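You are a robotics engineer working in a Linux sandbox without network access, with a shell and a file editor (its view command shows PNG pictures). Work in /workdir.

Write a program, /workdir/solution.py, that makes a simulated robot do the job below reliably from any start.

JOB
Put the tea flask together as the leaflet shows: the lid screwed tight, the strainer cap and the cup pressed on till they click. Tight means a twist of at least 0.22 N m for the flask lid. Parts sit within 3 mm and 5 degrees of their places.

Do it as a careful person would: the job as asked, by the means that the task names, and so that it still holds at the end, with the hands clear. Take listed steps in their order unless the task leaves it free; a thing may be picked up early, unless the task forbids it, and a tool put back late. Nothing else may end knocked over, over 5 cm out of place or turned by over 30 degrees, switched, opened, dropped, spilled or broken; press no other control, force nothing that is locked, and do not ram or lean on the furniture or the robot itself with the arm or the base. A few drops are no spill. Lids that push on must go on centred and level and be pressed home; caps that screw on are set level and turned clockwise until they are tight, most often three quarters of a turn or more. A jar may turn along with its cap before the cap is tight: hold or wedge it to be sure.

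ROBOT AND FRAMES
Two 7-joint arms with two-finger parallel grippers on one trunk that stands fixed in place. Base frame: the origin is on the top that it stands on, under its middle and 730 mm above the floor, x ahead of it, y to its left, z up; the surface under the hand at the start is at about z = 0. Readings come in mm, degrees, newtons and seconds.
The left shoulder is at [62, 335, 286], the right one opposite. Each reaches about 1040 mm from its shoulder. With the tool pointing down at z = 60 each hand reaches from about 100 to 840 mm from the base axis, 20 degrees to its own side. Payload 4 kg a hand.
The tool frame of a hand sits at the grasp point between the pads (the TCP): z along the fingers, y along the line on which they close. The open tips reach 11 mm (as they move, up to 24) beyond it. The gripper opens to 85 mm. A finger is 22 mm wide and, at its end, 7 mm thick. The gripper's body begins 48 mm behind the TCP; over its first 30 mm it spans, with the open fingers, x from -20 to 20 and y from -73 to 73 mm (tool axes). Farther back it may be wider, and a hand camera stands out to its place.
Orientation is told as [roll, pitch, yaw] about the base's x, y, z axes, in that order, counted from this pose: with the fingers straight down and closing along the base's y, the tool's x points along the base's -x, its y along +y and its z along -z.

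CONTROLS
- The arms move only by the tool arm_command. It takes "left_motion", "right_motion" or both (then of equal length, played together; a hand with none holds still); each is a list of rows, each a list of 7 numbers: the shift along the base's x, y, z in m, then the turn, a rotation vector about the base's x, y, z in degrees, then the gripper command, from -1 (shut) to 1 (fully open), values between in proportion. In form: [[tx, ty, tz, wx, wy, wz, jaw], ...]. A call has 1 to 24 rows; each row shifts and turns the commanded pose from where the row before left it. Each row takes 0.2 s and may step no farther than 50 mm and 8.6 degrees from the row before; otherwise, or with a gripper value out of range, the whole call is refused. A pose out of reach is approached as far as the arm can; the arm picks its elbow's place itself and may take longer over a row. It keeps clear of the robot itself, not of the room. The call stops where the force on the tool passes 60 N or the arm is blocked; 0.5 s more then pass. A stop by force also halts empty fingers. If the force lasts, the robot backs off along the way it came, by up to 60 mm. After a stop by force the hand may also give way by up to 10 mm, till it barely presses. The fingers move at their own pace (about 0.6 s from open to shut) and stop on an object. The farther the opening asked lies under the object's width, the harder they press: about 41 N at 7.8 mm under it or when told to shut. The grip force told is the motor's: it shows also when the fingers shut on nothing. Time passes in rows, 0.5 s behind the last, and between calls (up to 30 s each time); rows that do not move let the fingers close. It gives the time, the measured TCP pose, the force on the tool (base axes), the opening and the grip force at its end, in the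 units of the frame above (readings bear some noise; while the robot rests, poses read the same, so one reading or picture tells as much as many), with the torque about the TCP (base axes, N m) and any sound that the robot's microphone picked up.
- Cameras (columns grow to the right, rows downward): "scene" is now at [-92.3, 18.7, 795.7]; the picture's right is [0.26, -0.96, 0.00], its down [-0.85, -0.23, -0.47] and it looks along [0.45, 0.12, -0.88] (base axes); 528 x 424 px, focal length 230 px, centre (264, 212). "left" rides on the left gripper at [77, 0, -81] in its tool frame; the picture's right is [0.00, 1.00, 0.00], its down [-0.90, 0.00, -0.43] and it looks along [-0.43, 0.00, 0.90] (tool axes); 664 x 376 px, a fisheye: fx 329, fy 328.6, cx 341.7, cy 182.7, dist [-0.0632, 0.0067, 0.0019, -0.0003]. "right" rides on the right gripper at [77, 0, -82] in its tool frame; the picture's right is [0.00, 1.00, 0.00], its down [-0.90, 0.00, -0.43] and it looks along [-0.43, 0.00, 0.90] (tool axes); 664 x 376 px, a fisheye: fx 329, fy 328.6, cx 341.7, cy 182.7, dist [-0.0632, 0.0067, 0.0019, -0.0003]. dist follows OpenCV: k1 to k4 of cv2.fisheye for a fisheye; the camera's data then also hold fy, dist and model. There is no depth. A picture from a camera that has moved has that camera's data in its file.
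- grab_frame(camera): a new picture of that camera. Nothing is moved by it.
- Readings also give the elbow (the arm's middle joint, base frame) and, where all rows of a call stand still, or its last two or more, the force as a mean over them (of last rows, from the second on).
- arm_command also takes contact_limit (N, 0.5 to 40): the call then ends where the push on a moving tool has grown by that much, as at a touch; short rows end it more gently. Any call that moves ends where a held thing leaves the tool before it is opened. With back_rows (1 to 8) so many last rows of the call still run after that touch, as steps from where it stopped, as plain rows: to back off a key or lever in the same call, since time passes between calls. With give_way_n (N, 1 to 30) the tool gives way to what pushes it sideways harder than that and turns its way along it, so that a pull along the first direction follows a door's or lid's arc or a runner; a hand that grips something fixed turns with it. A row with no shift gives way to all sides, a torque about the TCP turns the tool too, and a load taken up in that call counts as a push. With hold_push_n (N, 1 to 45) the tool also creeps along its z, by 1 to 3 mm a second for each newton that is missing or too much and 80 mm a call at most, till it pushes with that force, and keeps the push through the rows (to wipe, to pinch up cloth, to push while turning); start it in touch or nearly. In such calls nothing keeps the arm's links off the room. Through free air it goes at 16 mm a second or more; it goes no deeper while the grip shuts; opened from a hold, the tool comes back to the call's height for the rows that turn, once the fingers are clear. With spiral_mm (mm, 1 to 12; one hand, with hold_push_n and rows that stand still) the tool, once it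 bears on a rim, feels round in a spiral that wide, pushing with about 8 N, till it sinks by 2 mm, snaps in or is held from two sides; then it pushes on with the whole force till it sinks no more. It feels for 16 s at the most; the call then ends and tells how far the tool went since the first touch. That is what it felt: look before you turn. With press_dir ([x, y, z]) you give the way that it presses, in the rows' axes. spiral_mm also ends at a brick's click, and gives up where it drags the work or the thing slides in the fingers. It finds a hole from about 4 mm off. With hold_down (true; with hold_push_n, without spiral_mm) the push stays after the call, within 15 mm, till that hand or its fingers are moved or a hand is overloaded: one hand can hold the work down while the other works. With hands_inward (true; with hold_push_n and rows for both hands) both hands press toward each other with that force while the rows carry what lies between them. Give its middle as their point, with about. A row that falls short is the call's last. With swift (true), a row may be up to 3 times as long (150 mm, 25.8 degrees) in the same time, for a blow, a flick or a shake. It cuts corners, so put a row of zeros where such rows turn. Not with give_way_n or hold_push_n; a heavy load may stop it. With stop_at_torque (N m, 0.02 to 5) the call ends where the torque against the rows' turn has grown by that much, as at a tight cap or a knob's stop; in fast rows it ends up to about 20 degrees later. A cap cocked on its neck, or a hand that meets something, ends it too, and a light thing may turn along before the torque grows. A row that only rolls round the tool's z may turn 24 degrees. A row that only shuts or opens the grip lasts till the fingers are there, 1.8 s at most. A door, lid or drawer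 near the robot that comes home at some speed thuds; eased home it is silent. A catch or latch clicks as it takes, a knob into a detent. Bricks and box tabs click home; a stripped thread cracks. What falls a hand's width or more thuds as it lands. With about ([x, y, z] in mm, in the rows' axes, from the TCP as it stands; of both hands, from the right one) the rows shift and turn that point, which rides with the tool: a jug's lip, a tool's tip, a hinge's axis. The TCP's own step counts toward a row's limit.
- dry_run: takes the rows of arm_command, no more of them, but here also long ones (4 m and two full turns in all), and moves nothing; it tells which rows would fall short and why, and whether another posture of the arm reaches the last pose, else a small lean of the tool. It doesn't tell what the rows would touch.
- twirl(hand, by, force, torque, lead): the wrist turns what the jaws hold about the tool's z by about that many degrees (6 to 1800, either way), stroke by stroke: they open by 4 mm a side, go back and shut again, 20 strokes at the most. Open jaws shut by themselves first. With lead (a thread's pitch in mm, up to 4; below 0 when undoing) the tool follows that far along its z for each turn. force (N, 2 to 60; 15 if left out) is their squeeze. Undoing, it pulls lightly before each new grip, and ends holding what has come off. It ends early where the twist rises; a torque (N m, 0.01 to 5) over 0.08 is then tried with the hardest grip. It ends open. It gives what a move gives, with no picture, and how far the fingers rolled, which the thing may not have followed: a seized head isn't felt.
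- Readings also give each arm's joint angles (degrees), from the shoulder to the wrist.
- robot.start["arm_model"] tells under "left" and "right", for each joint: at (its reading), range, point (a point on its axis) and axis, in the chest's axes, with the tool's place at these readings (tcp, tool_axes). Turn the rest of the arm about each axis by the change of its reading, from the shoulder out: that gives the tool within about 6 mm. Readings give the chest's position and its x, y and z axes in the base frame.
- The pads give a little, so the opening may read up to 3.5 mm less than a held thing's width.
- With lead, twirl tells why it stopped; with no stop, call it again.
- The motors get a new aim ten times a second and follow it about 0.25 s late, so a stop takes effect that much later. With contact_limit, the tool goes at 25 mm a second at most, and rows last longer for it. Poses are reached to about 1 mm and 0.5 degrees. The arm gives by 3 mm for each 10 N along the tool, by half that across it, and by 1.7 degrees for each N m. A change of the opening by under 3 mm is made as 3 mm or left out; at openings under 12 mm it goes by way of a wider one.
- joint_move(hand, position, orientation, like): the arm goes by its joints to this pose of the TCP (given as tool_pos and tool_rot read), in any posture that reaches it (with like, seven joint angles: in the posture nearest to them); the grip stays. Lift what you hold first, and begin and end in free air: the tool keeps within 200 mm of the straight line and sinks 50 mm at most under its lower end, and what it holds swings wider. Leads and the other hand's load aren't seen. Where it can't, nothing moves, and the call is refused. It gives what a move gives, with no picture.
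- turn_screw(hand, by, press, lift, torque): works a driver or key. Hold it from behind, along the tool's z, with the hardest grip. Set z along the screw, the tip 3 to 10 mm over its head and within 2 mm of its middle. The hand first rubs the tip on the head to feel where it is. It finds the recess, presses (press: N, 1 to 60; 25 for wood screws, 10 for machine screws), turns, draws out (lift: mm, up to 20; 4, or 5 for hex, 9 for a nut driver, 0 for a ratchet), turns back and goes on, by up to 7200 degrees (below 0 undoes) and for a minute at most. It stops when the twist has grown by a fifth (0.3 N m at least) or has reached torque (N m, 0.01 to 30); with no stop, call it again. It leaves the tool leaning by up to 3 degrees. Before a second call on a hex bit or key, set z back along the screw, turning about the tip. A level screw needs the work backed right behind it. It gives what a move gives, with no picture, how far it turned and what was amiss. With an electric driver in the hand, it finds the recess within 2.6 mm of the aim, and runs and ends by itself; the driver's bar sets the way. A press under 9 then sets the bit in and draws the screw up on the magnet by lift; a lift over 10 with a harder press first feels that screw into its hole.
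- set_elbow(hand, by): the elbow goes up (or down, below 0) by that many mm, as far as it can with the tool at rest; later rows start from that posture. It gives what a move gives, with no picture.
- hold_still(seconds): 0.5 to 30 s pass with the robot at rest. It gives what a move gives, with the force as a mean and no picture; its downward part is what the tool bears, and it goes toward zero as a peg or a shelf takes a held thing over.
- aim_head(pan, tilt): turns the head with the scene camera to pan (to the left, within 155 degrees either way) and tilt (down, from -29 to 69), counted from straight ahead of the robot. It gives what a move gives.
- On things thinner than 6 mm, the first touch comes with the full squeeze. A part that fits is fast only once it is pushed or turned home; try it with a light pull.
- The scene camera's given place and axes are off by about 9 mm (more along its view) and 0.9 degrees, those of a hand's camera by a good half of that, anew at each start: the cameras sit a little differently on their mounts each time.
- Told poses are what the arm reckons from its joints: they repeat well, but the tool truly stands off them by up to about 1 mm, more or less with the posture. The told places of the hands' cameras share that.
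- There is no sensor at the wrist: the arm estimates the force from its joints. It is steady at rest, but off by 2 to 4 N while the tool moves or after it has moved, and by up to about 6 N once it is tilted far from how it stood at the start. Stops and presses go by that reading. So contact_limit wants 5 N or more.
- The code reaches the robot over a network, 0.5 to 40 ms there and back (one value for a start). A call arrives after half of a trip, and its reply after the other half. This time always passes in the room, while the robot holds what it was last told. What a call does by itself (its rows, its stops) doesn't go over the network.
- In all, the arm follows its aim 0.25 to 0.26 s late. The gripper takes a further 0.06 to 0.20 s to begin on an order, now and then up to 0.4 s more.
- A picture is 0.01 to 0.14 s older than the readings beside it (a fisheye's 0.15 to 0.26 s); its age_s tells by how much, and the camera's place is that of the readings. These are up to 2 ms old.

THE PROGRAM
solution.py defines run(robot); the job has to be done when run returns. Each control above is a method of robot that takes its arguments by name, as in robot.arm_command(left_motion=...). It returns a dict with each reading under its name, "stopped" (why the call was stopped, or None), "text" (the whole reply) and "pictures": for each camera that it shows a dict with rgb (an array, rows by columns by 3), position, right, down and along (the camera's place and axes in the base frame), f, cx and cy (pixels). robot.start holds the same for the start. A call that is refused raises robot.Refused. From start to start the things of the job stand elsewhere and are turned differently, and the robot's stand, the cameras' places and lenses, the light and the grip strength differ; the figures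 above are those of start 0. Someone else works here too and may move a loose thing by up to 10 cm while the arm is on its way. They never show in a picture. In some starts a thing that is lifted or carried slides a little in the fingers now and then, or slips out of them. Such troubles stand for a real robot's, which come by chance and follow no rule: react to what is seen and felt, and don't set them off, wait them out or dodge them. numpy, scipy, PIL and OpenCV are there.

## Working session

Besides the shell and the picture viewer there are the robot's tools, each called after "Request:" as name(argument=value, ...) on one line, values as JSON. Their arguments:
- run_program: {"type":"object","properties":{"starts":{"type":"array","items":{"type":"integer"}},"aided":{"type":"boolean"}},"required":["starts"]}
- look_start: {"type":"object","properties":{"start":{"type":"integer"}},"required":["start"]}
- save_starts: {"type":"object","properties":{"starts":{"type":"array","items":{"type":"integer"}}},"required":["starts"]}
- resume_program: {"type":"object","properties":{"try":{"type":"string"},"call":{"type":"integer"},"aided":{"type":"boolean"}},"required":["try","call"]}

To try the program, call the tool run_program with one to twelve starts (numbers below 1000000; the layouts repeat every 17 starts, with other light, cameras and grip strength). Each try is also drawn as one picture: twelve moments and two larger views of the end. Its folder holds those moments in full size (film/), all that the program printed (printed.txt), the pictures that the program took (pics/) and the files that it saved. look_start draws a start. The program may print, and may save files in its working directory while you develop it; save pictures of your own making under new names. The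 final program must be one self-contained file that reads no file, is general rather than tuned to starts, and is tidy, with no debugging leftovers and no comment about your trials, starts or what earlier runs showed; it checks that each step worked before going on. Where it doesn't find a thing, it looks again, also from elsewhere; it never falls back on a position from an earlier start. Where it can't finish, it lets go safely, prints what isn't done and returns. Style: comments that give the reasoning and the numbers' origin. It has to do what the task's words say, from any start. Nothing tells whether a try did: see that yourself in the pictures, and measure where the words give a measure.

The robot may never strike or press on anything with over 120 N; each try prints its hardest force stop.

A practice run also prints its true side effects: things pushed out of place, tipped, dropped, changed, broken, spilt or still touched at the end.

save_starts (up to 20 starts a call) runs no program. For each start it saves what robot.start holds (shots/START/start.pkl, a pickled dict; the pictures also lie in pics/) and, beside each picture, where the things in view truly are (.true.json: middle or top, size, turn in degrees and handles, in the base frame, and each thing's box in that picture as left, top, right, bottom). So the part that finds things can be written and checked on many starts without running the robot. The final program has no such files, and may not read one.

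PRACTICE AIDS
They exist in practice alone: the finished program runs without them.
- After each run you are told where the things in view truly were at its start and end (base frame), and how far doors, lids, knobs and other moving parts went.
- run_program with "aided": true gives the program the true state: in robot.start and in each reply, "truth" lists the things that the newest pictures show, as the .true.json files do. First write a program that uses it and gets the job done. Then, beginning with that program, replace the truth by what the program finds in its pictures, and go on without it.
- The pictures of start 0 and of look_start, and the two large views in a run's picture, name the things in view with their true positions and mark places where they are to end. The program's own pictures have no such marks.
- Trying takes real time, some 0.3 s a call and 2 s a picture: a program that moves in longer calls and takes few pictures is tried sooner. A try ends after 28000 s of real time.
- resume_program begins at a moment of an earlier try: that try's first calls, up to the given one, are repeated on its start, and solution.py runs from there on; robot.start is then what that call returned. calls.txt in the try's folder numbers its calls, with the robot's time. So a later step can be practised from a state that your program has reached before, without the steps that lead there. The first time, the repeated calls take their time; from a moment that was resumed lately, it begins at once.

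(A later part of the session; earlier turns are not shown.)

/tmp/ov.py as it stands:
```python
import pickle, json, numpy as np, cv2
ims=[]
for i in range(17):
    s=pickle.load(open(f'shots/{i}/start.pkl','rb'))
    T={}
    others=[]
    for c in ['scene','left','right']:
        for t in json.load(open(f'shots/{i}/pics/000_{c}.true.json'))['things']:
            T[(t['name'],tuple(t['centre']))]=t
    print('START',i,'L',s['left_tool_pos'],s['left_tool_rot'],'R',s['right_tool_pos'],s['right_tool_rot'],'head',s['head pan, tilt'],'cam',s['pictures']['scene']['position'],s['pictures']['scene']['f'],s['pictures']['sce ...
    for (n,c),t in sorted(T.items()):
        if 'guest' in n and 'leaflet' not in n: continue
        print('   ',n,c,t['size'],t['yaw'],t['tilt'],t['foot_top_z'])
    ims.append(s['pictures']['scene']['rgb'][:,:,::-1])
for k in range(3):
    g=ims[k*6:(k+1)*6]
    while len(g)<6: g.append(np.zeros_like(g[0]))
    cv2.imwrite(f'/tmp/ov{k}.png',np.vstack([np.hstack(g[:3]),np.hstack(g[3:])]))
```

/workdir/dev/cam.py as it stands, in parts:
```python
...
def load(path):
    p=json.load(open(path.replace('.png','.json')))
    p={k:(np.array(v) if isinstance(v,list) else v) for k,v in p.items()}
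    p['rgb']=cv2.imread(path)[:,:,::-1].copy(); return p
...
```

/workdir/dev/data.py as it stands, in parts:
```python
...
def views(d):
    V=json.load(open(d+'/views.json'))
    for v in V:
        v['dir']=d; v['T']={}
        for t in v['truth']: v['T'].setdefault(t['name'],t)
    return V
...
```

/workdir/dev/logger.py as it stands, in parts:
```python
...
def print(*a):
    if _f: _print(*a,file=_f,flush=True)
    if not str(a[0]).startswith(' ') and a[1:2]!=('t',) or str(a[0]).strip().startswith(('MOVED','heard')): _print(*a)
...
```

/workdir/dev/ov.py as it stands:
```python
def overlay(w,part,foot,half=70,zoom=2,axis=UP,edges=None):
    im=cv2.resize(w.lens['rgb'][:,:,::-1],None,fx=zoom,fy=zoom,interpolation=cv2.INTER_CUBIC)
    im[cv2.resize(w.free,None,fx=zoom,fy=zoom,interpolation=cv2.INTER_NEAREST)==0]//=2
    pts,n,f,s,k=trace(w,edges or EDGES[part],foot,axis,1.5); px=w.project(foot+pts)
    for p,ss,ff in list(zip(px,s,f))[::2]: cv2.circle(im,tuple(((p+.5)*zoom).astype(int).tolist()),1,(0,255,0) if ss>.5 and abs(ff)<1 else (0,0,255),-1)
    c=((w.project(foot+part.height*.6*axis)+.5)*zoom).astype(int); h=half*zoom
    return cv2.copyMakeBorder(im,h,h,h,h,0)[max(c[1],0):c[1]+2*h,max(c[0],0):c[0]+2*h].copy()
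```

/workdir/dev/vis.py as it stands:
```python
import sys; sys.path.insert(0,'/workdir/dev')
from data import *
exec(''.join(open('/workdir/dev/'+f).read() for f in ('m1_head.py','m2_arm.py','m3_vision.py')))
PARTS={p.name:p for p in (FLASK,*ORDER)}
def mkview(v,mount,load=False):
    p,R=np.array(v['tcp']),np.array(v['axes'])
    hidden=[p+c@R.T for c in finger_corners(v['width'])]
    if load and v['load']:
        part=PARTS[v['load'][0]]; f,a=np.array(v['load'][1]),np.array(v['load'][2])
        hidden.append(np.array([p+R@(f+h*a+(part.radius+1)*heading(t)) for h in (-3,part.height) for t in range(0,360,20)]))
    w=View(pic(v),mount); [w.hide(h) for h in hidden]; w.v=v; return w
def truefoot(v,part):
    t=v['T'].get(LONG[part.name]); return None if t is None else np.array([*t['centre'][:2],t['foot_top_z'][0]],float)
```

```bash
cd /workdir/dev; cat m4_room.py; cat mk.sh sum.sh logger.py; cat drop.py
```

```text
# ------------------------------------------------------------------------------------------
# Keeping clear
# ------------------------------------------------------------------------------------------
# What stands on the table as part of the robot, measured in the hand cameras' pictures.
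ROBOT_POSTS = [(0, 0, 48, 36), (0, 0, 40, 90), (60, 330, 50, 340), (60, -330, 50, 340)]  # x y r top
PLATE_MIDDLE, PLATE_HALF = np.array([-13.0, 0.0, 98.0]), np.array([87.0, 27.0, 10.0])
POLE = np.linspace([0.0, 0.0, 108.0], [-160.0, 0.0, 750.0], 34)    # the head's pole, radius 20
CRUISE = 250.0      # at this TCP height every carried part clears the flask's top by over 15
AMPLE = 25.0        # more clearance than this earns a pose or a route nothing
TWISTS = np.arange(-130.0, 131.0, 10.0)     # farther from mid range the elbow swings out
# Rests for the left hand (mirrored for the right), ever farther out of the way. The last is
# needed only for work on that side, where there is then table and no wall.
RESTS = [(340.0, 240.0, 420.0), (280.0, 330.0, 420.0), (180.0, 330.0, 410.0), (150.0, 560.0, 420.0)]


def plate_distance(points):
    return np.linalg.norm(np.maximum(np.abs(points - PLATE_MIDDLE) - PLATE_HALF, 0.0), axis=-1)


class Room:
    """What the hands have to keep clear of, and routes that do so."""

    def __init__(self, arms):
        self.arms = arms
        self.places = {}             # part -> the middle of its foot, while it stands on the table
        self.flask_top = FLASK.height
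        self.clutter = np.zeros((0, 2))     # the table's cells that other things stand on

    def other(self, arm):
        return self.arms[1] if arm is self.arms[0] else self.arms[0]

    def note_clutter(self, cells, around):
        """Takes over the footprints seen round a place, except those of the parts themselves."""
        for part, foot in self.places.items():
            cells = cells[np.linalg.norm(cells - foot[:2], axis=1) > part.radius + 22.0]
        self.clutter = np.vstack([self.clutter[np.abs(self.clutter - around[:2]).max(axis=1) > 200.0], cells])

    def clearance(self, arm, poses, opening=None, but=None, other_at=None):
        """The least gap at each pose; minus infinity where the arm cannot reach.

        The part named by but is left out. The other arm counts only if other_at gives its poses.
        """
        centres, radii = arm.balls(poses, arm.opening if opening is None else opening)
        posts = list(ROBOT_POSTS)
        for part, foot in self.places.items():
            if part is not but:
                posts.append((*foot[:2], max(part.radius, 29.5 * (part is FLASK)),
                              self.flask_top if part is FLASK else part.height))
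        posts = np.array(posts, float)
        aside = np.linalg.norm(centres[..., None, :2] - posts[:, :2], axis=-1) - posts[:, 2]
        above = centres[..., None, 2] - posts[:, 3]
        gaps = [np.where(above > 0, np.hypot(np.maximum(aside, 0.0), above), aside).min(axis=-1),
                plate_distance(centres), cKDTree(POLE).query(centres)[0] - 20.0]
        if len(self.clutter):
            # Footprints come out 10 too wide and tell no height: cups end at 100, and the leaflet
            # leans back by 1 in 3. Being unsure, they count less than what is known to be in the way.
            loose = cKDTree(self.clutter).query(centres[..., :2])[0] + 10.0 - radii
            loose += np.maximum(centres[..., 2] - 100.0, 0.0) / 3.0
            gaps.append(np.maximum(loose, 9.0 + loose / 4.0) + radii)
        if other_at is not None:
            others, sizes = self.other(arm).balls(other_at, 85.0)
            others, sizes = others.reshape(-1, 3), np.tile(sizes, len(other_at))
            for size in np.unique(sizes):
                gaps.append(cKDTree(others[sizes == size]).query(centres)[0] - size)
        gap = (np.min(gaps, axis=0) - radii).min(axis=1)
        return np.where(arm.posture(poses)[2], gap, -np.inf)

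    def route(self, arm, goal):
        """Stations to the goal and their clearance: the simplest way that is clear enough."""
        start, other_at = arm.pose, self.other(arm).pose[None]
        short = np.linalg.norm((goal - start)[:2]) < 100.0
        ways = [[goal]] if short and min(start[2], goal[2]) >= 140.0 else []
        # Mast and shoulders stand at the back, so a detour leads forward, or else upward.
        for height, forward in product((max(start[2], goal[2], CRUISE), CRUISE, 330.0, 420.0), (0.0, 110.0, 220.0)):
            rise, sink = start.copy(), goal.copy()
            rise[2], sink[2] = max(start[2], height), max(goal[2], height)
            ways.append([rise, (rise + sink) / 2 + [forward, 0, 0, 0, 0], sink, goal])
        ends = self.clearance(arm, np.array([start, goal]), other_at=other_at)
        wanted = min(AMPLE, *ends[np.isfinite(ends)] - 1.0) if np.isfinite(ends).any() else AMPLE
        best, best_gap = None, -np.inf
        for way in ways:
            poses = np.vstack([between(a, b, 20.0, 8.0) for a, b in zip([start, *way], way)])
            gaps = self.clearance(arm, poses, other_at=other_at)
            gap = gaps[np.argmax(np.isfinite(gaps)):].min()    # it may begin outside the margins
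            if gap > best_gap:
                best, best_gap = way, gap
            if gap >= wanted:
                break
        return best, best_gap

    def travel(self, arm, goal, roughly=False):
        way, gap = self.route(arm, goal)
        if way is None:
            raise Trouble(f"the {arm.side} hand has no way to {np.round(goal[:3])}")
        arm.raise_elbow()
        arm.move(*way, step=45.0 if arm.load is None else 25.0, roughly=roughly)

    def make_way(self, arm, points):
        """Takes the other hand out of the way of this one's work above these points."""
        idle = self.other(arm)
        work = np.vstack([aimed_poses(arm, np.array([*point[:2], height]), 0.0)[::4]
                          for point in points for height in (60.0, 200.0, 340.0)])
        spots = [[x, y * idle.sign, z, idle.easy_yaw((x, y * idle.sign)), 0.0] for x, y, z in RESTS]
        poses = np.array([idle.pose, *spots])
        choice = np.argmax(np.minimum(self.clearance(idle, poses, other_at=work), 40.0))
        if choice > 0:
            self.travel(idle, poses[choice], roughly=True)


def aimed_poses(arm, point, back, pitches=(0.0,)):
    """Poses round the wrist's range whose tool axis meets the point, back mm beyond the TCP."""
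    poses = np.array([[0.0, 0.0, 0.0, arm.easy_yaw(point) + twist, pitch]
                      for pitch in pitches for twist in TWISTS])
    poses[:, :3] = point - back * tool_axes(poses)[:, :, 2]
    return poses
cd /workdir; cat dev/m1_head.py dev/m2_arm.py dev/m3_vision.py dev/m4_room.py dev/m5_job.py dev/logger.py $1 > solution.py; python3 -c "import solution"
cd /workdir; for d in runs/$1_*; do echo "== ${d#runs/}: $(grep -E 'down|STOP|stroke [4-9]|NONE|seen |push|Trying|Not done|heard|MOVED' $d/log.txt | grep -v 'find.*seen_on.*[0-9]\]' | sed -E 's/ +down \[[^]]*\] True /v/; s/ +stroke ([0-9]) \[.* ([0-9.]+) *\] /s\1:\2:/; s/ +push ([0-9]+).0 \[[^]]*\]/p\1/; s/ +seen .*(\[| )(-?[0-9.]+) *\]/=\2/; s/ \[\]//; s/ \[.heard: snap.*/!/; s/ +find ([0-9]+) /#\1 /' | cut -c1-110 | tr -s ' ' | tr '\n' ' ' | cut -c1-1200)"; done


# ---- development only: logs pictures, and compares with the truth where there is one ----
import json, sys, time
NAMES={'tea flask':FLASK,'seal ring':RING,'tea strainer':STRAINER,'strainer cap':CAP,'flask lid':LID,'flask cup':CUP}
np.set_printoptions(precision=1,suppress=True,linewidth=170)
_print=print; _f=open('log.txt','w') if 'dev' not in __import__('os').listdir('.') else None
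def print(*a):
    if _f: _print(*a,file=_f,flush=True)
    if not str(a[0]).startswith(' ') and a[1:2]!=('t',) or str(a[0]).strip().startswith(('MOVED','heard')): _print(*a)
_call=Link.call; TRUTH={}; LAST={}; LOG=[]; JOB=[]
def call(self, control, **a):
    r=_call(self,control,**a); LAST['r']=r
    for l in r['text'].splitlines():
        if l.startswith('heard') and 'snap' not in l: print('   ',l,self.reply['clock'],tags()[0][:4])
    if r.get('stopped') and 'contact_limit' not in a: print('    STOP',control,r['stopped'][:110],self.reply['clock'],tags()[0][:4])
    return r
Link.call=call
def tags():
    fr=sys._getframe(2); t=[]; part=None
    while fr is not None:
        if isinstance(fr.f_locals.get('self'),Job):
            if fr.f_code.co_name not in('look','assemble'): t.append(fr.f_code.co_name)
            JOB[:]=[fr.f_locals['self']]
            if part is None and isinstance(fr.f_locals.get('part'),Part): part=fr.f_locals['part'].name
        fr=fr.f_back
    return t,part
_look=Eyes.look
def look(self, arm):
    view=_look(self,arm); r=LAST['r']; t,part=tags(); job=JOB[0]; held=[a.load.part for a in job.arms if a.load]
    for x in r.get('truth',[]):
        if x['name'] in NAMES:
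            p=NAMES[x['name']]; old=TRUTH.get(p)
            if old and p not in job.placed and p not in held and np.abs(np.array(old['centre'])-x['centre']).max()>8 and t[0] not in ('seen_on_flask',) and old['centre'][2]<100 and x['centre'][2]<100:
                print('    MOVED',p.name,old['centre'],'->',x['centre'],'tilt',x['tilt'],'t',self.link.reply['clock'],t[:3])
            TRUTH[p]=x
    p,R=arm.measured(); pic=view.lens; n=view.n=len(LOG); cv2.imwrite(f'v{n:03d}.png',pic['rgb'][:,:,::-1])
    LOG.append(dict(n=n,tag=t,part=part,side=arm.side,tcp=p.tolist(),axes=R.tolist(),width=float(arm.reading('width')),load=arm.load and [arm.load.part.name,arm.load.foot.tolist(),arm.load.axis.tolist()],done=[d.name for d in job.placed],
        cam={k:(v.tolist() if isinstance(v,np.ndarray) else v) for k,v in pic.items() if k!='rgb'},truth=r.get('truth',[]),clock=self.link.reply['clock'],elbows=[a.reading('elbow').tolist() for a in job.arms],q=arm.reading('joint angles').tolist(),
        pose=arm.pose.tolist(),mount=view.mount.error.tolist(),spread=view.mount.spread.tolist(),places={k.name:v.tolist() for k,v in job.room.places.items()}))
    json.dump(LOG,open('views.json','w'))
    return view
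Eyes.look=look
_find=Eyes.find; _measure=measure; SEEN=[]
def measure(*a):
    r=_measure(*a); SEEN.append(r); return r
def find(self, edges, views, around, reach, taken=(), firmness=LEVEL):
    SEEN.clear(); f=_find(self,edges,views,around,reach,taken,firmness); t,_=tags()
    part=next((p for p in ORDER if edges is EDGES[p] or edges is FITTED_EDGES[p]),FLASK); x=TRUTH.get(part)
    ref=np.array([*x['centre'][:2],x['foot_top_z'][0]]) if x else around
    b=sorted(SEEN,key=lambda s:-s.proof); good=[s for s in b if np.linalg.norm((s.foot-ref)[:2])<15]; bad=[s for s in b if np.linalg.norm((s.foot-ref)[:2])>=15 and s.proof>.2]
    print('    find',views[-1].n,'/'.join(t[:2]),part.name,'NONE' if f is None else f-ref,*('%.2f/%d'%(s.proof,len(s.fits)) for s in good[:1]),*('(%.2f/%d %s)'%(s.proof,len(s.fits),s.foot[:2].astype(int)) for s in bad[:1]),'d%.1f'%views[-1].mount.doubt())
    return f
Eyes.find=find
_follow=Eyes.follow_load
def follow_load(self, arm, view):
    first=arm.load.bias is None; old=arm.load.foot.copy(); _follow(self,arm,view); l=arm.load; p,R=arm.measured(); x=TRUTH.get(l.part)
    print('    load',view.n,'step',l.foot-old,*(['bias',l.bias] if first else []),*(['err',l.foot+l.axis*l.part.height/2-(np.array(x['centre'])-p)@R,x['tilt']] if x else []))
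Eyes.follow_load=follow_load
_fit=Job.fit
def fit(self, part):
    print(part.name,'t',self.link.reply['clock']); _fit(self,part)
Job.fit=fit


def run(robot):
    """dev: drops each part from the carry, to learn how they land"""
    job=Job(robot); job.survey(); rng=np.random.default_rng(int(job.room.places[FLASK][0]*10))
    for part in (RING,CAP,CUP,LID,STRAINER):
        try: arm=job.fetch(part)
        except Trouble as e: print(e); job.recover(e); continue
        start=arm.pose.copy(); start[2]=CRUISE; arm.move(start)
        to=job.room.places[FLASK]-start[:3]; to[2]=0; to/=np.linalg.norm(to); step=rng.choice([0,15.,45.])
        rows=[[*(to*step/1000),0,0,0,-1]]*1+[[*(to*step/1000),0,0,0,min(1,(part.width+10)/42.5-1)]]*2
        if step>20: arm.move(arm.shifted(-to*60))
        job.link.call('arm_command',**{arm.side+'_motion':[[float(x) for x in r] for r in rows]}); arm.adopt_measured_pose(); arm.load=None; arm.grip(85.)
        job.link.call('hold_still',seconds=4)
        job.look_round(arm,arm.pose,[340.,400.]); x=TRUTH[part]
        print('DROP',part.name,'speed',step*5,'at',arm.pose[:2],'->',x['centre'],'tilt',x['tilt'],x['size'])
```

```bash
cd /workdir/dev; cat m5_job.py
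```

```text
# ------------------------------------------------------------------------------------------
# The job
# ------------------------------------------------------------------------------------------
LEANS = (0.0, -9.0, 9.0, -17.0, 17.0, -25.0, 25.0)   # close to a shoulder the tool has to lean
# A look round from 400 up takes in a circle of over 300, so these cover all that the hands reach.
LOOKOUTS = np.array([(420.0, -150.0, 0.0), (420.0, 150.0, 0.0), (250.0, 620.0, 0.0), (250.0, -620.0, 0.0)])
WHOLE_TABLE = np.array([400.0, 0.0, 0.0]), 900.0
MOVED = 130.0       # someone may move a thing by up to 100
# Lid and cup go on from 1 off, about what the aim is good to. A part that lands on a rim is
# lifted and tried again round the aim, first to either side in turn.
AIMS = [np.zeros(3), *(1.2 * heading(angle) for angle in (0, 120, 240)),
        *(2.0 * heading(angle) for angle in (60, 180, 300))]
TIGHT = 0.26        # N m: the 0.22 asked for, and the scatter of a mean of six readings


def open_for(part):
    return min(85.0, part.width + 20.0)


def clear_of_mast(foot, part):
    """The shift that takes a part out from under the mast's plate, which overhangs the table."""
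    away = (foot - np.clip(foot, PLATE_MIDDLE - PLATE_HALF, PLATE_MIDDLE + PLATE_HALF)) * [1, 1, 0]
    distance = np.linalg.norm(away) + 1e-6
    return away / distance * max(0.0, part.radius + 14.0 - distance)


class Job:
    def __init__(self, robot):
        self.link = Link(robot)
        self.arms = [Arm(self.link, side) for side in ("left", "right")]
        self.room = Room(self.arms)
        self.eyes = Eyes(self.link)
        self.edges = dict(EDGES)     # the flask's change as parts go on
        self.overview = []           # pictures from high over the parts
        self.flask_seen_by = None    # each arm has its own small error, so each measures for itself
        self.placed, self.fitted = [], []
        self.free_twists = []

    # -- finding things -------------------------------------------------------------------

    def best_pose(self, arm, poses, yaw, **options):
        """The clearest of the poses; among clear ones the most upright and nearest to yaw."""
        gaps = self.room.clearance(arm, poses, **options)
        scores = np.minimum(gaps, AMPLE) - 0.5 * np.abs(poses[:, 4]) - 0.08 * np.abs(poses[:, 3] - yaw)
        if not np.isfinite(scores.max()):
            raise Trouble(f"the {arm.side} hand does not reach {np.round(poses[0, :2])}")
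        return poses[np.argmax(scores)]

    def nearer_arm(self, point):
        return self.arms[0] if point[1] > 0 else self.arms[1]

    def look(self, arm):
        """A picture; with a load also a check of it, as it may have slid or slipped out."""
        view = self.eyes.look(arm)
        if arm.load is not None:
            if arm.reading("width") < arm.load.part.width - 4.0:
                raise Slipped(f"the {arm.load.part.name} slipped out of the fingers")
            self.eyes.follow_load(arm, view)
        return view

    def look_round(self, arm, point, heights):
        """Pictures of the point from three sides, which also show how the camera sits."""
        self.room.make_way(arm, [point])
        poses = np.vstack([aimed_poses(arm, np.array([*point[:2], height - 120.0]), 120.0, LEANS)
                           for height in heights])
        middle = arm.easy_yaw(point)
        views = []
        for twist in np.array([110.0, 0.0, -110.0]) * (1 if arm.pose[3] > middle else -1):
            self.room.travel(arm, self.best_pose(arm, poses, middle + twist), roughly=True)
            views.append(self.look(arm))
        return views

    def locate(self, part, views, around, reach):
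        """Notes where a part stands on the table, if the pictures show it."""
        taken = [place for other, place in self.room.places.items() if other is not part]
        foot = self.eyes.find(self.edges[part], views, around, reach, taken)
        if foot is not None:
            self.room.places[part] = foot * [1, 1, 0]
        return foot is not None

    def survey(self):
        """Finds all parts: each hand looks round from where it starts, then one from over the parts."""
        def locate_missing():
            for part in (CUP, RING, CAP, STRAINER, LID, FLASK):     # the plainest to see come first
                if part not in self.room.places:
                    self.locate(part, views, *WHOLE_TABLE)

        views = [self.look(arm) for arm in self.arms]
        for arm in self.arms:
            out = arm.pose[:2] - arm.shoulder[:2]
            views += self.look_round(arm, arm.shoulder[:2] + out * min(1.0, 480.0 / np.linalg.norm(out)), [400.0])
        locate_missing()
        for lookout in LOOKOUTS:
            if len(self.room.places) < len(EDGES):
                views = self.look_round(self.nearer_arm(lookout), lookout, [400.0])
                locate_missing()
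        if FLASK not in self.room.places:
            raise Trouble("the flask is nowhere to be seen")
        middle = np.median(list(self.room.places.values()), axis=0)
        views = self.overview = self.look_round(self.nearer_arm(middle), middle, [340.0, 400.0])
        for part, place in list(self.room.places.items()):
            self.locate(part, views, place, MOVED)
        locate_missing()

    def seek(self, part, around):
        """Looks for a part that is not where it was: from over that place, then from elsewhere."""
        if part is not FLASK:
            self.room.places.pop(part, None)
        for point in (around, *sorted(LOOKOUTS, key=lambda lookout: np.linalg.norm(lookout - around))):
            arm = next((arm for arm in self.arms if arm.load), self.nearer_arm(point))
            if self.locate(part, self.look_round(arm, point, [340.0, 400.0]), around, 400.0):
                return
        raise Lost(f"the {part.name} is nowhere to be seen standing on the table")

    def inspect(self, arm, part):
        """Measures from close by where a part stands, and what stands round it."""
        for _ in range(4):
            before = self.room.places[part]
            height = self.room.flask_top + 100.0 if part is FLASK else 200.0
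            views = self.look_round(arm, before, [height, height + 40.0, height + 80.0])
            if not self.locate(part, views, before, MOVED):
                self.seek(part, before)
            elif np.linalg.norm(self.room.places[part] - before) < 15.0:
                break
        else:
            raise Trouble(f"the {part.name} is not found in one place twice")
        for other, place in list(self.room.places.items()):
            if other not in (part, FLASK) and np.linalg.norm(place - before) < 150.0:
                self.locate(other, views, place, 30.0)
        self.room.note_clutter(footprints(self.overview + views, before), before)
        if part is FLASK:
            self.flask_seen_by = arm

    def still_there(self, arm, part):
        """Whether one picture shows the part where it was measured; by itself it is good to 3 or so."""
        foot = self.eyes.find(self.edges[part], [self.look(arm)], self.room.places[part], 14.0)
        return foot is not None and np.linalg.norm(foot - self.room.places[part]) < 4.0

    # -- taking a part up -----------------------------------------------------------------

    def placings(self, arm, load):
        """The poses that would set this load on the flask, and their clearance."""
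        foot = self.room.places[FLASK]
        poses = np.array([load.upright_pose(foot + load.part.seat * UP, arm.easy_yaw(foot) + twist)
                          for twist in TWISTS])
        above = poses.copy()
        above[:, 2] = CRUISE
        return poses, np.minimum(self.room.clearance(arm, poses, but=FLASK),
                                 self.room.clearance(arm, above, but=FLASK))

    def grasp(self, arm, part):
        """The best pose to take the part with this hand, and its score."""
        foot = self.room.places[part]
        poses = aimed_poses(arm, foot + (part.tips + 4.0) * UP, tip_reach(part.width) - 4.0, LEANS)
        poses[:, 2] += 11.0 * np.abs(np.sin(np.radians(poses[:, 4])))   # a leaning tip's low corner
        gaps = np.min([self.room.clearance(arm, backed(poses, by), open_for(part), but=part)
                       for by in (0.0, 30.0, 60.0)], axis=0)
        lifted = poses.copy()
        lifted[:, 2] = CRUISE
        scores = (np.where(arm.posture(lifted)[2], np.minimum(gaps, 18.0), -np.inf)
                  - 0.4 * np.abs(poses[:, 4]) - 0.015 * np.abs(poses[:, 3] - arm.easy_yaw(foot))
                  - 0.006 * (np.linalg.norm(foot - arm.shoulder)
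                             + np.linalg.norm(self.room.places[FLASK] - arm.shoulder)))
        for lean in LEANS:      # the lean stays as it is all the way to the flask
            chosen = poses[:, 4] == lean
            pose = poses[chosen][0]
            load = Load(part, (foot - pose[:3]) @ tool_axes(pose), UP @ tool_axes(pose))
            scores[chosen] += min(self.placings(arm, load)[1].max(), 18.0)
        return poses[np.argmax(scores)], scores.max() + 1.0 * (arm is self.flask_seen_by)

    def fetch(self, part):
        """Takes the part up; returns the arm that holds it."""
        if part not in self.room.places:
            self.seek(part, self.room.places[FLASK])
        arm = max(self.arms, key=lambda arm: self.grasp(arm, part)[1])
        self.room.make_way(arm, [self.room.places[part], self.room.places[FLASK]])
        if arm is not self.flask_seen_by:
            self.inspect(arm, FLASK)
        self.inspect(arm, part)
        foot, (pose, score) = self.room.places[part], self.grasp(arm, part)
        if not np.isfinite(score):
            raise Trouble(f"the {arm.side} hand does not reach the {part.name}")
        self.room.travel(arm, backed(pose, 55.0))
        if not self.still_there(arm, part):
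            raise Trouble(f"the {part.name} is no longer where it was")
        arm.grip(open_for(part))
        arm.move(backed(pose, part.height - part.tips + 8.0))
        if arm.feel(pose, 8.0) or abs(arm.grip(0.0) - part.width) > 2.5:
            raise Trouble(f"the hand missed the {part.name}")
        position, axes = arm.measured()
        arm.load = Load(part, (foot - position) @ axes * [1, 0, 1], UP @ axes)   # the jaws centre it
        arm.load.origin = self.room.places.pop(part), pose[3]
        self.look(arm)
        drawn = arm.shifted(8.0 * UP + clear_of_mast(foot, part))
        arm.move(arm.shifted(8.0 * UP), drawn, drawn + [0, 0, 60.0, 0, 0], step=20.0)
        self.look(arm)
        return arm

    def let_go(self, arm):
        arm.grip(min(85.0, arm.load.part.width + 14.0))
        arm.load = None
        arm.back_off(55.0)
        arm.grip(85.0)

    def put_back(self, arm):
        """Stands the load where it was taken from."""
        part, (foot, yaw) = arm.load.part, arm.load.origin
        foot = foot + clear_of_mast(foot, part)
        self.room.travel(arm, arm.load.upright_pose(foot + 15.0 * UP, yaw))
        arm.feel(arm.load.upright_pose(foot - 15.0 * UP, yaw))
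        self.let_go(arm)
        self.room.places[part] = foot

    # -- putting it on the flask ----------------------------------------------------------

    def over_flask(self, arm, choose_pose):
        """Goes to cruising height over a pose at the flask, and makes sure that the flask is still there."""
        for _ in range(3):
            pose = choose_pose()
            self.room.travel(arm, np.array([*pose[:2], CRUISE, *pose[3:]]))
            if self.still_there(arm, FLASK):
                return pose
            self.inspect(arm, FLASK)
        raise Trouble("the flask is not found in one place twice")

    def press_home(self, arm):
        """Pushes harder step by step till the part clicks; tells whether it did."""
        for force in (18.0, 26.0, 33.0, 39.0, 45.0):
            arm.push(force)
            print("  push", force, arm.reading("ft_force"), self.link.sounds)  # DEV
            if self.link.clicked():
                break
        arm.push(2.0)       # opened under load, the hand would spring forward
        return self.link.clicked()

    def set_on(self, arm):
        """Lowers the load on to the flask by feel, and lets go once it is down."""
        def placing():
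            poses, gaps = self.placings(arm, arm.load)
            twists = np.abs(poses[:, 3] - arm.easy_yaw(self.room.places[FLASK]))
            return poses[np.argmax(np.minimum(gaps, AMPLE) - 0.02 * twists)]

        part, yaw = arm.load.part, self.over_flask(arm, placing)[3]
        self.link.sounds.clear()
        for offset in AIMS:
            aim = self.room.places[FLASK] + offset
            arm.move(arm.load.upright_pose(aim + (part.entry + 14.0) * UP, yaw), step=25.0)
            self.look(arm)
            arm.move(arm.load.upright_pose(aim + (part.entry + 5.0) * UP, yaw))
            touched = arm.feel(arm.load.upright_pose(aim + (part.seat - 10.0) * UP, yaw))
            self.look(arm)
            position, axes = arm.measured()
            height = (position + axes @ arm.load.foot)[2]
            print("  down", offset, touched, round(height, 1), self.link.sounds)  # DEV
            if not touched:
                raise Trouble(f"the {part.name} met no flask")
            # The cap is pressed as it is held, since the fingertips then bear on its disc.
            if height < part.on and (part is not CAP or self.press_home(arm)):
                self.let_go(arm)
                return height
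            arm.back_off(max(part.entry + 8.0 - height, 10.0))
        self.put_back(arm)      # it may have tipped in the jaws, and a new grip sets that right
        self.flask_seen_by = None
        raise Trouble(f"the {part.name} does not go on")

    def press_cup(self, arm):
        """Presses the cup home with the shut fingertips; in the jaws it would only slide."""
        def pressing():
            top = self.room.places[FLASK] + (CUP.home + CUP.height) * UP
            poses = aimed_poses(arm, top, tip_reach(0.0), LEANS[:3])
            return self.best_pose(arm, poses, arm.pose[3], opening=0.0, but=FLASK)

        pose = self.over_flask(arm, pressing)
        arm.grip(0.0)
        arm.move(backed(pose, self.room.flask_top - CUP.home - CUP.height + 5.0), step=25.0)
        clicked = arm.feel(backed(pose, -5.0)) and self.press_home(arm)
        arm.back_off(55.0)
        arm.grip(85.0)
        if not clicked:
            raise Trouble("the cup does not click")

    def tighten(self, arm):
        """Screws the lid down in half turns till the flask itself turns on the table.

        Pressed down with 42 N the flask slips only at about 0.4 N m, which is then the lid's
        twist. The twist reading is off by as much with the posture, so it is compared with that
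        of the strokes in which the lid still ran free.
        """
        def stroke_start(arm):
            foot = self.room.places[FLASK]
            return np.array([*foot[:2], LID.seat + LID.height - 27.0, arm.easy_yaw(foot) + 90.0, 0.0])

        def room_to_turn(arm):
            sweep = stroke_start(arm) - np.outer(np.arange(0.0, 181.0, 10.0), [0, 0, 0, 1, 0])
            return min(AMPLE, self.room.clearance(arm, sweep, 66.0, but=FLASK).min())

        arm = max([arm, self.room.other(arm)], key=room_to_turn)
        self.room.make_way(arm, [self.room.places[FLASK]])
        pose = self.over_flask(arm, lambda: stroke_start(arm))
        lowest, tight = LID.home + LID.height - 27.0, 0
        arm.grip(70.0)
        arm.move(backed(pose, 50.0))
        for stroke in range(9):
            arm.move(backed(pose, 6.0), pose, step=20.0, turn=20.0)
            if abs(arm.grip(0.0) - LID.width) > 2.5:
                raise Trouble("the hand missed the lid on the flask")
            force = 12.0 if stroke < 2 else 42.0        # lightly till the thread has taken
            arm.push(force)
            arm.push(force, -150.0)
            twists = []
            for _ in range(6):
                arm.push(force, -4.0)
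                twists.append(arm.reading("moment")[2])
            print("  stroke", stroke, np.round(arm.measured()[0], 1), round(np.mean(twists), 2), self.link.sounds)  # DEV
            if stroke > 2 and np.mean(twists) > np.mean(self.free_twists) + TIGHT:
                tight += 1
            elif stroke in (2, 3) and len(self.free_twists) < 2:
                self.free_twists.append(np.mean(twists))
            arm.push(2.0)       # opened under load, the hand would spring forward
            arm.grip(66.0)
            arm.back_off(10.0 if stroke < 2 else 20.0)
            # The flask walks a little as it turns, and the lid sinks by its 4 mm pitch.
            self.room.places[FLASK][:2] = pose[:2] = arm.pose[:2]
            pose[2] = max(pose[2] - 1.9, lowest)
            if tight == 2:
                break
        arm.move(backed(arm.pose, 70.0), step=20.0)
        arm.grip(85.0)
        if not tight:
            raise Trouble("the lid does not come tight")
        return arm

    def seen_on_flask(self, arm, part):
        """By how much the part is seen to stand over its home, or None; measures the flask anew."""
        top = max(FLASK.height, part.home + part.height)
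        views = self.look_round(arm, self.room.places[FLASK], [top + 80.0, top + 120.0, top + 160.0])
        around = self.room.places[FLASK] + part.home * UP
        foot = self.eyes.find(FITTED_EDGES[part], views, around, MOVED, firmness=ALOFT)
        print("  seen", part.name, foot is not None and np.round(foot - around, 1))  # DEV
        if foot is None or abs(foot[2] - part.home) > 20.0:
            return None
        self.edges[FLASK], self.room.flask_top = flask_edges(part, foot[2]), top
        self.room.places[FLASK] = foot * [1, 1, 0]
        self.flask_seen_by = arm if self.locate(FLASK, views, self.room.places[FLASK], 14.0) else None
        return foot[2] - part.home

    def fit(self, part):
        """One part from the table to its home, going on from where an earlier attempt got to."""
        arm = next((arm for arm in self.arms if arm.load), self.flask_seen_by or self.nearer_arm(self.room.places[FLASK]))
        if part not in self.placed:
            arm = arm if arm.load else self.fetch(part)
            height = self.set_on(arm)
            self.placed.append(part)
            self.edges[FLASK] = flask_edges(part, part.seat)
            self.room.flask_top = max(self.room.flask_top, height + part.height)
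        if part is CUP:
            self.press_cup(arm)
        if part is LID:
            arm = self.tighten(arm)
        proud = self.seen_on_flask(arm, part)
        # Ring and strainer may hang a little, as cap and lid will push them home.
        if proud is None or proud > (18.0 if part in (RING, STRAINER) else 3.0):
            raise Trouble(f"the {part.name} is not seen at its place on the flask")
        self.fitted.append(part)

    def recover(self, trouble):
        """Brings the hands up and clear after a step that failed."""
        for arm in self.arms:
            lost = arm.load is not None and arm.reading("width") < arm.load.part.width - 4.0
            lost = lost or (arm.load is not None and isinstance(trouble, Slipped))
            part, under = arm.load and arm.load.part, arm.pose[:3] * [1, 1, 0]
            if lost:
                arm.load = None
            elif arm.load is None and arm.reading("width") > 5.0:
                arm.grip(min(85.0, max(arm.opening, arm.reading("width") + 14.0)))
            if arm.pose[2] < 200.0:
                arm.back_off(70.0)
            if arm.load is None and arm.opening < 85.0:
                arm.grip(85.0)
            if lost:
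                self.seek(part, under)

    def assemble(self):
        self.survey()
        for part in ORDER:
            for attempts_left in range(5, -1, -1):
                try:
                    self.fit(part)
                    break
                except Trouble as trouble:
                    if not attempts_left or isinstance(trouble, Lost):
                        raise
                    print(f"Trying again: {trouble}.")
                    self.recover(trouble)


def run(robot):
    job = Job(robot)
    try:
        job.assemble()
        print("The flask is put together.")
    except Trouble as trouble:
        left = ", ".join(part.name for part in ORDER if part not in job.fitted)
        print(f"Not done: {trouble}. Still to be fitted: {left}.")
```

```bash
cd /workdir; ls runs | tail -20; cat runs/028_start37/log.txt | head -60; ls runs/028_start37 | head -30; python3 - <<'E'
import json
for s in (37,):
    L=json.load(open(f'runs/028_start{s}/views.json'))
    for v in L[:30]: print(v['n'],v['tag'][:2],v['side'],[round(x) for x in v['pose']],[round(x) for x in v['q']],[round(x) for x in v['elbows'][v['side']=='right']])
E
```

```text
025_start14
025_start2
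026_start15
026_start16
026_start2
026_start6
026_start7
026_start8
027_start1
027_start3
027_start5
027_start6
028_start35
028_start36
028_start37
028_start39
028_start42
028_start44
028_start46
028_start47
    find 7 locate/locate_missing cup [146.9  -9.1  -0. ] 0.00/0 (0.85/3 [546  -9]) d7.8
    find 7 locate/locate_missing seal ring [  0.7 -42.6  -0. ] 0.00/0 (0.76/4 [400 -42]) d7.8
    find 7 locate/locate_missing strainer cap [-211.9 -239.6   -0. ] 0.00/0 (0.79/3 [ 188 -239]) d6.6
    find 7 locate/locate_missing strainer [-119.8  -94.6    0. ] 0.00/0 (0.80/3 [280 -94]) d5.1
    find 7 locate/locate_missing lid [  54.8 -174.4   -0. ] (0.83/4 [ 454 -174]) d5.1
    find 7 locate/locate_missing flask [ -35.5 -119.3    0. ] 0.00/0 (0.53/4 [ 364 -119]) d4.1
    find 10 locate/survey cup [ 1.1 -1.4 -0. ] 0.82/2 d4.0
    find 10 locate/survey seal ring [-0.  -0.8  0. ] 0.79/3 d3.9
    find 10 locate/survey strainer cap [ 1.8 -2.5 -0. ] 0.78/3 d3.5
    find 10 locate/survey strainer [ 0.6 -2.3  0. ] 0.77/3 d3.3
    find 10 locate/survey lid [ 2. -2.  0.] 0.88/3 d3.3
    find 10 locate/survey flask [ 1.1 -1.6  0. ] 0.50/3 d3.0
seal ring t 72.9
    find 13 locate/inspect flask [0.6 0.3 0.1] 0.57/3 d2.5
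    find 13 locate/inspect seal ring [0.5 0.4 0. ] 0.77/3 d2.5
    find 13 locate/inspect strainer [0.5 0.3 0. ] 0.78/3 d2.5
    find 13 locate/inspect lid [0.3 0.5 0. ] 0.82/3 d2.5
    find 16 locate/inspect seal ring [ 0.2 -0.4  0.1] 0.81/3 d2.5
    find 16 locate/inspect strainer [ 0.4 -0.2  0.1] 0.80/3 d2.4
    find 16 locate/inspect lid [ 0.4 -0.8 -0. ] 0.76/2 d2.4
Trying again: the right hand stayed 174 mm short of a pose (None).
seal ring t 109.9
    find 19 locate/inspect seal ring [0.2 0.  0. ] 0.81/3 d2.4
    find 19 locate/inspect strainer [0.1 0.1 0.1] 0.80/3 d2.3
    find 19 locate/inspect lid [-0.   0.1 -0. ] 0.80/2 d2.3
Trying again: the right hand stayed 176 mm short of a pose (None).
seal ring t 131.0
    find 22 locate/inspect seal ring [-0.2 -0.   0.1] 0.81/3 d2.3
    find 22 locate/inspect strainer [-0.  -0.1  0.1] 0.80/3 d2.3
    find 22 locate/inspect lid [-0.2  0.2 -0. ] 0.80/2 d2.3
Trying again: the right hand stayed 173 mm short of a pose (None).
seal ring t 150.6
    find 25 locate/inspect seal ring [0.2 0.1 0. ] 0.81/3 d2.3
    find 25 locate/inspect strainer [0.2 0.2 0. ] 0.79/3 d2.3
    find 25 locate/inspect lid [ 0.2  0.2 -0. ] 0.80/2 d2.3
Trying again: the right hand stayed 175 mm short of a pose (None).
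seal ring t 171.2
    find 28 locate/inspect seal ring [-0.  -0.1 -0. ] 0.81/3 d2.3
    find 28 locate/inspect strainer [-0.  -0.2  0. ] 0.79/3 d2.2
    find 28 locate/inspect lid [-0.  -0.1 -0. ] 0.80/2 d2.2
Trying again: the right hand stayed 173 mm short of a pose (None).
seal ring t 191.6
    find 31 locate/inspect seal ring [0.1 0.1 0. ] 0.81/3 d2.3
    find 31 locate/inspect strainer [0.1 0.2 0. ] 0.79/3 d2.2
    find 31 locate/inspect lid [ 0.1 -0.1 -0. ] 0.80/2 d2.2
Not done: the right hand stayed 174 mm short of a pose (None). Still to be fitted: seal ring, strainer, strainer cap, lid, cup.
calls.txt
film
film.png
log.txt
pics
printed.txt
solution.py
v000.png
v001.png
v002.png
v003.png
v004.png
v005.png
v006.png
v007.png
v008.png
v009.png
v010.png
v011.png
v012.png
v013.png
v014.png
v015.png
v016.png
v017.png
v018.png
v019.png
v020.png
v021.png
v022.png
0 ['survey'] left [457, 49, 397, 0, 0] [33, 24, -3, 59, 1, 97, 144] [209, 239, 669]
1 ['survey'] right [414, -352, 332, 360, 0] [115, -39, 76, 97, 38, 94, 139] [180, -560, 617]
2 ['look_round', 'survey'] left [452, 53, 400, 35, 0] [36, 24, 2, 60, -1, 97, 111] [198, 235, 672]
3 ['look_round', 'survey'] left [452, 53, 400, 145, 0] [48, 24, 23, 60, -9, 98, 7] [179, 205, 669]
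4 ['look_round', 'survey'] left [452, 53, 400, 255, 0] [61, 27, 48, 61, -20, 100, -95] [161, 164, 659]
5 ['look_round', 'survey'] right [340, -240, 400, 88, 0] [91, 34, 124, 94, -29, 105, -62] [73, -93, 634]
6 ['look_round', 'survey'] right [340, -240, 400, 198, 0] [145, 6, 137, 93, -4, 91, 10] [31, -289, 704]
7 ['look_round', 'survey'] right [340, -240, 400, 308, 0] [145, 6, 137, 93, -4, 91, 120] [29, -288, 704]
8 ['look_round', 'survey'] right [383, -107, 340, 325, 0] [163, -20, 111, 89, 19, 84, 92] [197, -358, 683]
9 ['look_round', 'survey'] right [383, -107, 340, 215, 0] [164, -19, 115, 89, 17, 83, -15] [188, -351, 687]
10 ['look_round', 'survey'] right [383, -107, 340, 105, 0] [165, -18, 117, 89, 16, 82, -125] [183, -347, 688]
11 ['look_round', 'inspect'] right [366, -121, 248, 104, 0] [162, -21, 115, 106, 21, 67, -131] [203, -360, 681]
12 ['look_round', 'inspect'] right [366, -121, 248, 214, 0] [156, -39, 89, 106, 40, 78, -43] [303, -424, 616]
13 ['look_round', 'inspect'] right [366, -121, 248, 324, 0] [156, -38, 90, 106, 39, 77, 68] [295, -420, 623]
14 ['look_round', 'inspect'] right [401, -43, 200, 330, 0] [176, -44, 106, 97, 44, 74, 71] [346, -338, 595]
15 ['look_round', 'inspect'] right [401, -43, 200, 220, 0] [175, -44, 107, 97, 43, 73, -38] [345, -340, 595]
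16 ['look_round', 'inspect'] right [401, -43, 200, 110, 0] [175, -43, 107, 98, 43, 73, -148] [344, -340, 597]
17 ['look_round', 'inspect'] right [401, -43, 200, 110, 0] [175, -43, 107, 98, 43, 73, -148] [342, -340, 598]
18 ['look_round', 'inspect'] right [401, -43, 200, 220, 0] [174, -60, 84, 97, 60, 91, -53] [422, -358, 498]
19 ['look_round', 'inspect'] right [401, -43, 200, 330, 0] [174, -60, 84, 97, 60, 91, 57] [422, -356, 498]
20 ['look_round', 'inspect'] right [401, -43, 200, 330, 0] [173, -54, 93, 98, 54, 83, 62] [394, -357, 540]
21 ['look_round', 'inspect'] right [401, -43, 200, 220, 0] [175, -42, 108, 98, 42, 72, -37] [340, -339, 600]
22 ['look_round', 'inspect'] right [401, -43, 200, 110, 0] [175, -43, 107, 98, 43, 73, -148] [342, -340, 598]
23 ['look_round', 'inspect'] right [401, -43, 200, 110, 0] [175, -43, 107, 97, 43, 73, -148] [343, -339, 598]
24 ['look_round', 'inspect'] right [401, -43, 200, 220, 0] [174, -60, 85, 97, 60, 91, -53] [422, -358, 499]
25 ['look_round', 'inspect'] right [401, -43, 200, 330, 0] [174, -60, 85, 97, 60, 91, 57] [421, -356, 500]
26 ['look_round', 'inspect'] right [401, -43, 200, 330, 0] [174, -55, 91, 98, 56, 85, 61] [400, -356, 533]
27 ['look_round', 'inspect'] right [401, -43, 200, 220, 0] [175, -43, 107, 97, 43, 73, -38] [345, -340, 596]
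28 ['look_round', 'inspect'] right [401, -43, 200, 110, 0] [175, -43, 108, 97, 42, 73, -147] [341, -340, 599]
29 ['look_round', 'inspect'] right [401, -43, 200, 110, 0] [175, -43, 107, 97, 43, 73, -148] [343, -340, 597]
```

```bash
cd /workdir; cat runs/028_start35/log.txt | cut -c1-170 | tail -75; cat dev/show.py
```

```text
    find 10 locate/survey seal ring [ 6.9  4.3 -0. ] 0.61/2 d4.8
    find 10 locate/survey strainer cap [ 2.5 -0.3 -0. ] 0.78/3 (0.26/2 [384 106]) d4.7
    find 10 locate/survey strainer [ 1.6  6.3 -0. ] 0.73/2 (0.51/2 [ 726 -129]) d4.5
    find 10 locate/survey lid [-0.  -0.3  0. ] 0.82/3 d4.3
    find 10 locate/survey flask [ 2.6  4.6 -0. ] 0.55/3 d4.2
seal ring t 59.0
    find 13 locate/inspect flask [ 1.  -1.2  0.1] 0.66/3 d3.0
    find 16 locate/inspect seal ring [-0.9 -3.3  0.1] 0.83/3 d3.0
    find 17 still_there/fetch seal ring [-0.3 -0.   0.1] 0.74/1 d3.0
Trying again: the hand missed the seal ring.
seal ring t 105.4
    find 20 locate/inspect seal ring [-24.1 -73.8   0. ] 0.00/0 (0.83/3 [  66 -164]) d2.9
    find 23 locate/inspect seal ring [0.3 0.5 0. ] 0.83/3 d2.9
    find 24 still_there/fetch seal ring [0.  0.2 0.1] 0.74/1 d2.9
    load 25 step [0. 0. 0.] bias [ 0.3 -0.1 -1.2]
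    load 26 step [ 0.  -0.  -0.3]
    load 27 step [ 0.  -0.  -0.1]
    find 27 still_there/over_flask flask [-0.1 -0.6  0. ] 0.60/1 d2.9
    load 28 step [0.  0.  0.3]
    load 29 step [ 0.  -0.  -0.5]
  down [0. 0. 0.] True 120.8 []
    find 32 seen_on_flask/fit seal ring [-0.1  0.3  0.9] 0.76/3 d2.8
  seen seal ring [-0.1  0.3  0.9]
    find 32 locate/seen_on_flask flask [ 0.  -0.1  0. ] 0.65/3 d2.8
strainer t 187.9
    find 35 locate/inspect flask [-0.  -0.3 -0.1] 0.60/3 d3.6
    find 38 locate/inspect strainer [3.  1.3 0.1] 0.72/3 (0.32/1 [ 737 -131]) d3.6
    find 39 still_there/fetch strainer [-0.4  0.1 -0. ] 0.62/1 d3.6
    load 40 step [0. 0. 0.] bias [-0.6 -0.1  0.5]
    load 41 step [-0.  0. -0.]
    load 42 step [-0.   0.  -0.4]
    find 42 still_there/over_flask flask [ 0.2  0.  -0. ] 0.62/1 d3.6
    load 43 step [-0.   0.  -0.1]
    load 44 step [-0.   0.  -0.1]
  down [0. 0. 0.] True 102.8 []
    find 47 seen_on_flask/fit strainer [-0.1  0.6  0.5] 0.74/3 (0.31/1 [117 -61]) d3.5
  seen strainer [-0.1  0.6  0.5]
    find 47 locate/seen_on_flask flask [ 0.1 -0.3 -0. ] 0.70/3 d3.5
strainer cap t 270.8
    find 50 locate/inspect strainer cap [-0.8 -0.1  0. ] 0.80/3 d3.4
    find 50 locate/inspect lid [-0.8 -0.9 -0.1] 0.78/3 d3.3
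    find 51 still_there/fetch strainer cap [-0.3  0.6 -0. ] 0.66/1 d3.3
    load 52 step [0. 0. 0.] bias [-1.  -0.5  0.1]
    load 53 step [0.  0.  0.5]
    load 54 step [0. 0. 0.]
    find 54 still_there/over_flask flask [-0.5 -0.3 -0. ] 0.61/1 d3.3
    load 55 step [-0.  -0.  -2.6]
    load 56 step [-0.  -0.  -0.4]
  down [0. 0. 0.] True 156.7 []
  push 18.0 [-4.4 -2.5 18.3] []
  push 26.0 [-5.  -2.4 24.3] ['heard: snap']
    find 59 seen_on_flask/fit strainer cap [ 0.7 -0.6  1. ] 0.82/3 (0.40/1 [ 124 -138]) d3.3
  seen strainer cap [ 0.7 -0.6  1. ]
    find 59 locate/seen_on_flask flask [-0.3  0.1  0. ] 0.69/3 d3.2
lid t 337.9
    find 62 locate/inspect lid [0.8 2.  0. ] 0.81/3 d3.3
    find 62 locate/inspect cup [ 0.9  1.4 -0.1] 0.76/3 d3.2
    find 63 still_there/fetch lid [-0.4 -0.6  0. ] 0.66/1 d3.2
    load 64 step [0. 0. 0.] bias [-0.9  0.1 -0.2]
    load 65 step [0.  0.  0.2]
    STOP arm_command stopped in row 3 (right hand): the held thing left the tool; the commanded pose is now the measured one 374.9 ['over_flask', 'set_on', 'fit', 'fit']
Trying again: the lid slipped out of the fingers.
    find 68 locate/seek lid NONE (0.60/2 [ 831 -131]) d3.2
    find 71 locate/seek lid [274.8  96.2   0. ] 0.08/1 (0.53/2 [742 -42]) d3.1
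lid t 403.5
    find 74 locate/inspect flask [ 0.  -0.1  0. ] 0.69/3 d2.8
Trying again: the left hand has no way to [714.  20. 195.].
lid t 422.8
Trying again: the left hand has no way to [714.  20. 195.].
lid t 424.4
Trying again: the left hand has no way to [714.  20. 195.].
lid t 426.0
Trying again: the left hand has no way to [714.  20. 195.].
lid t 427.6
Not done: the left hand has no way to [714.  20. 195.]. Still to be fitted: lid, cup.
# usage: show.py rundir part n1 n2 ... [half=..]  overlays the part at its noted/true place
exec(open('/workdir/dev/vis.py').read()); exec(open('/workdir/dev/ov.py').read())
def logged(v,load=True):
    m=Mount(); m.error=np.array(v['mount']); m.spread=np.array(v['spread']); return mkview(v,m,load)
if __name__=='__main__':
    V=views('/workdir/runs/'+sys.argv[1]); part=PARTS[sys.argv[2]]; ims=[]
    for n in sys.argv[3:]:
        v=V[int(n)]; w=logged(v,False); f=truefoot(v,part); f=np.array(v['places'][part.name]) if f is None else f
        fit=settle(w,EDGES[part],f); im=overlay(w,part,fit.foot,110,2); cv2.putText(im,'%d %.2f %s'%(v['n'],fit.share,np.round(fit.foot-f,1)),(2,12),0,.5,(255,0,0)); ims.append(im)
    cv2.imwrite('/tmp/a.png',grid(ims,min(3,len(ims))))
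```

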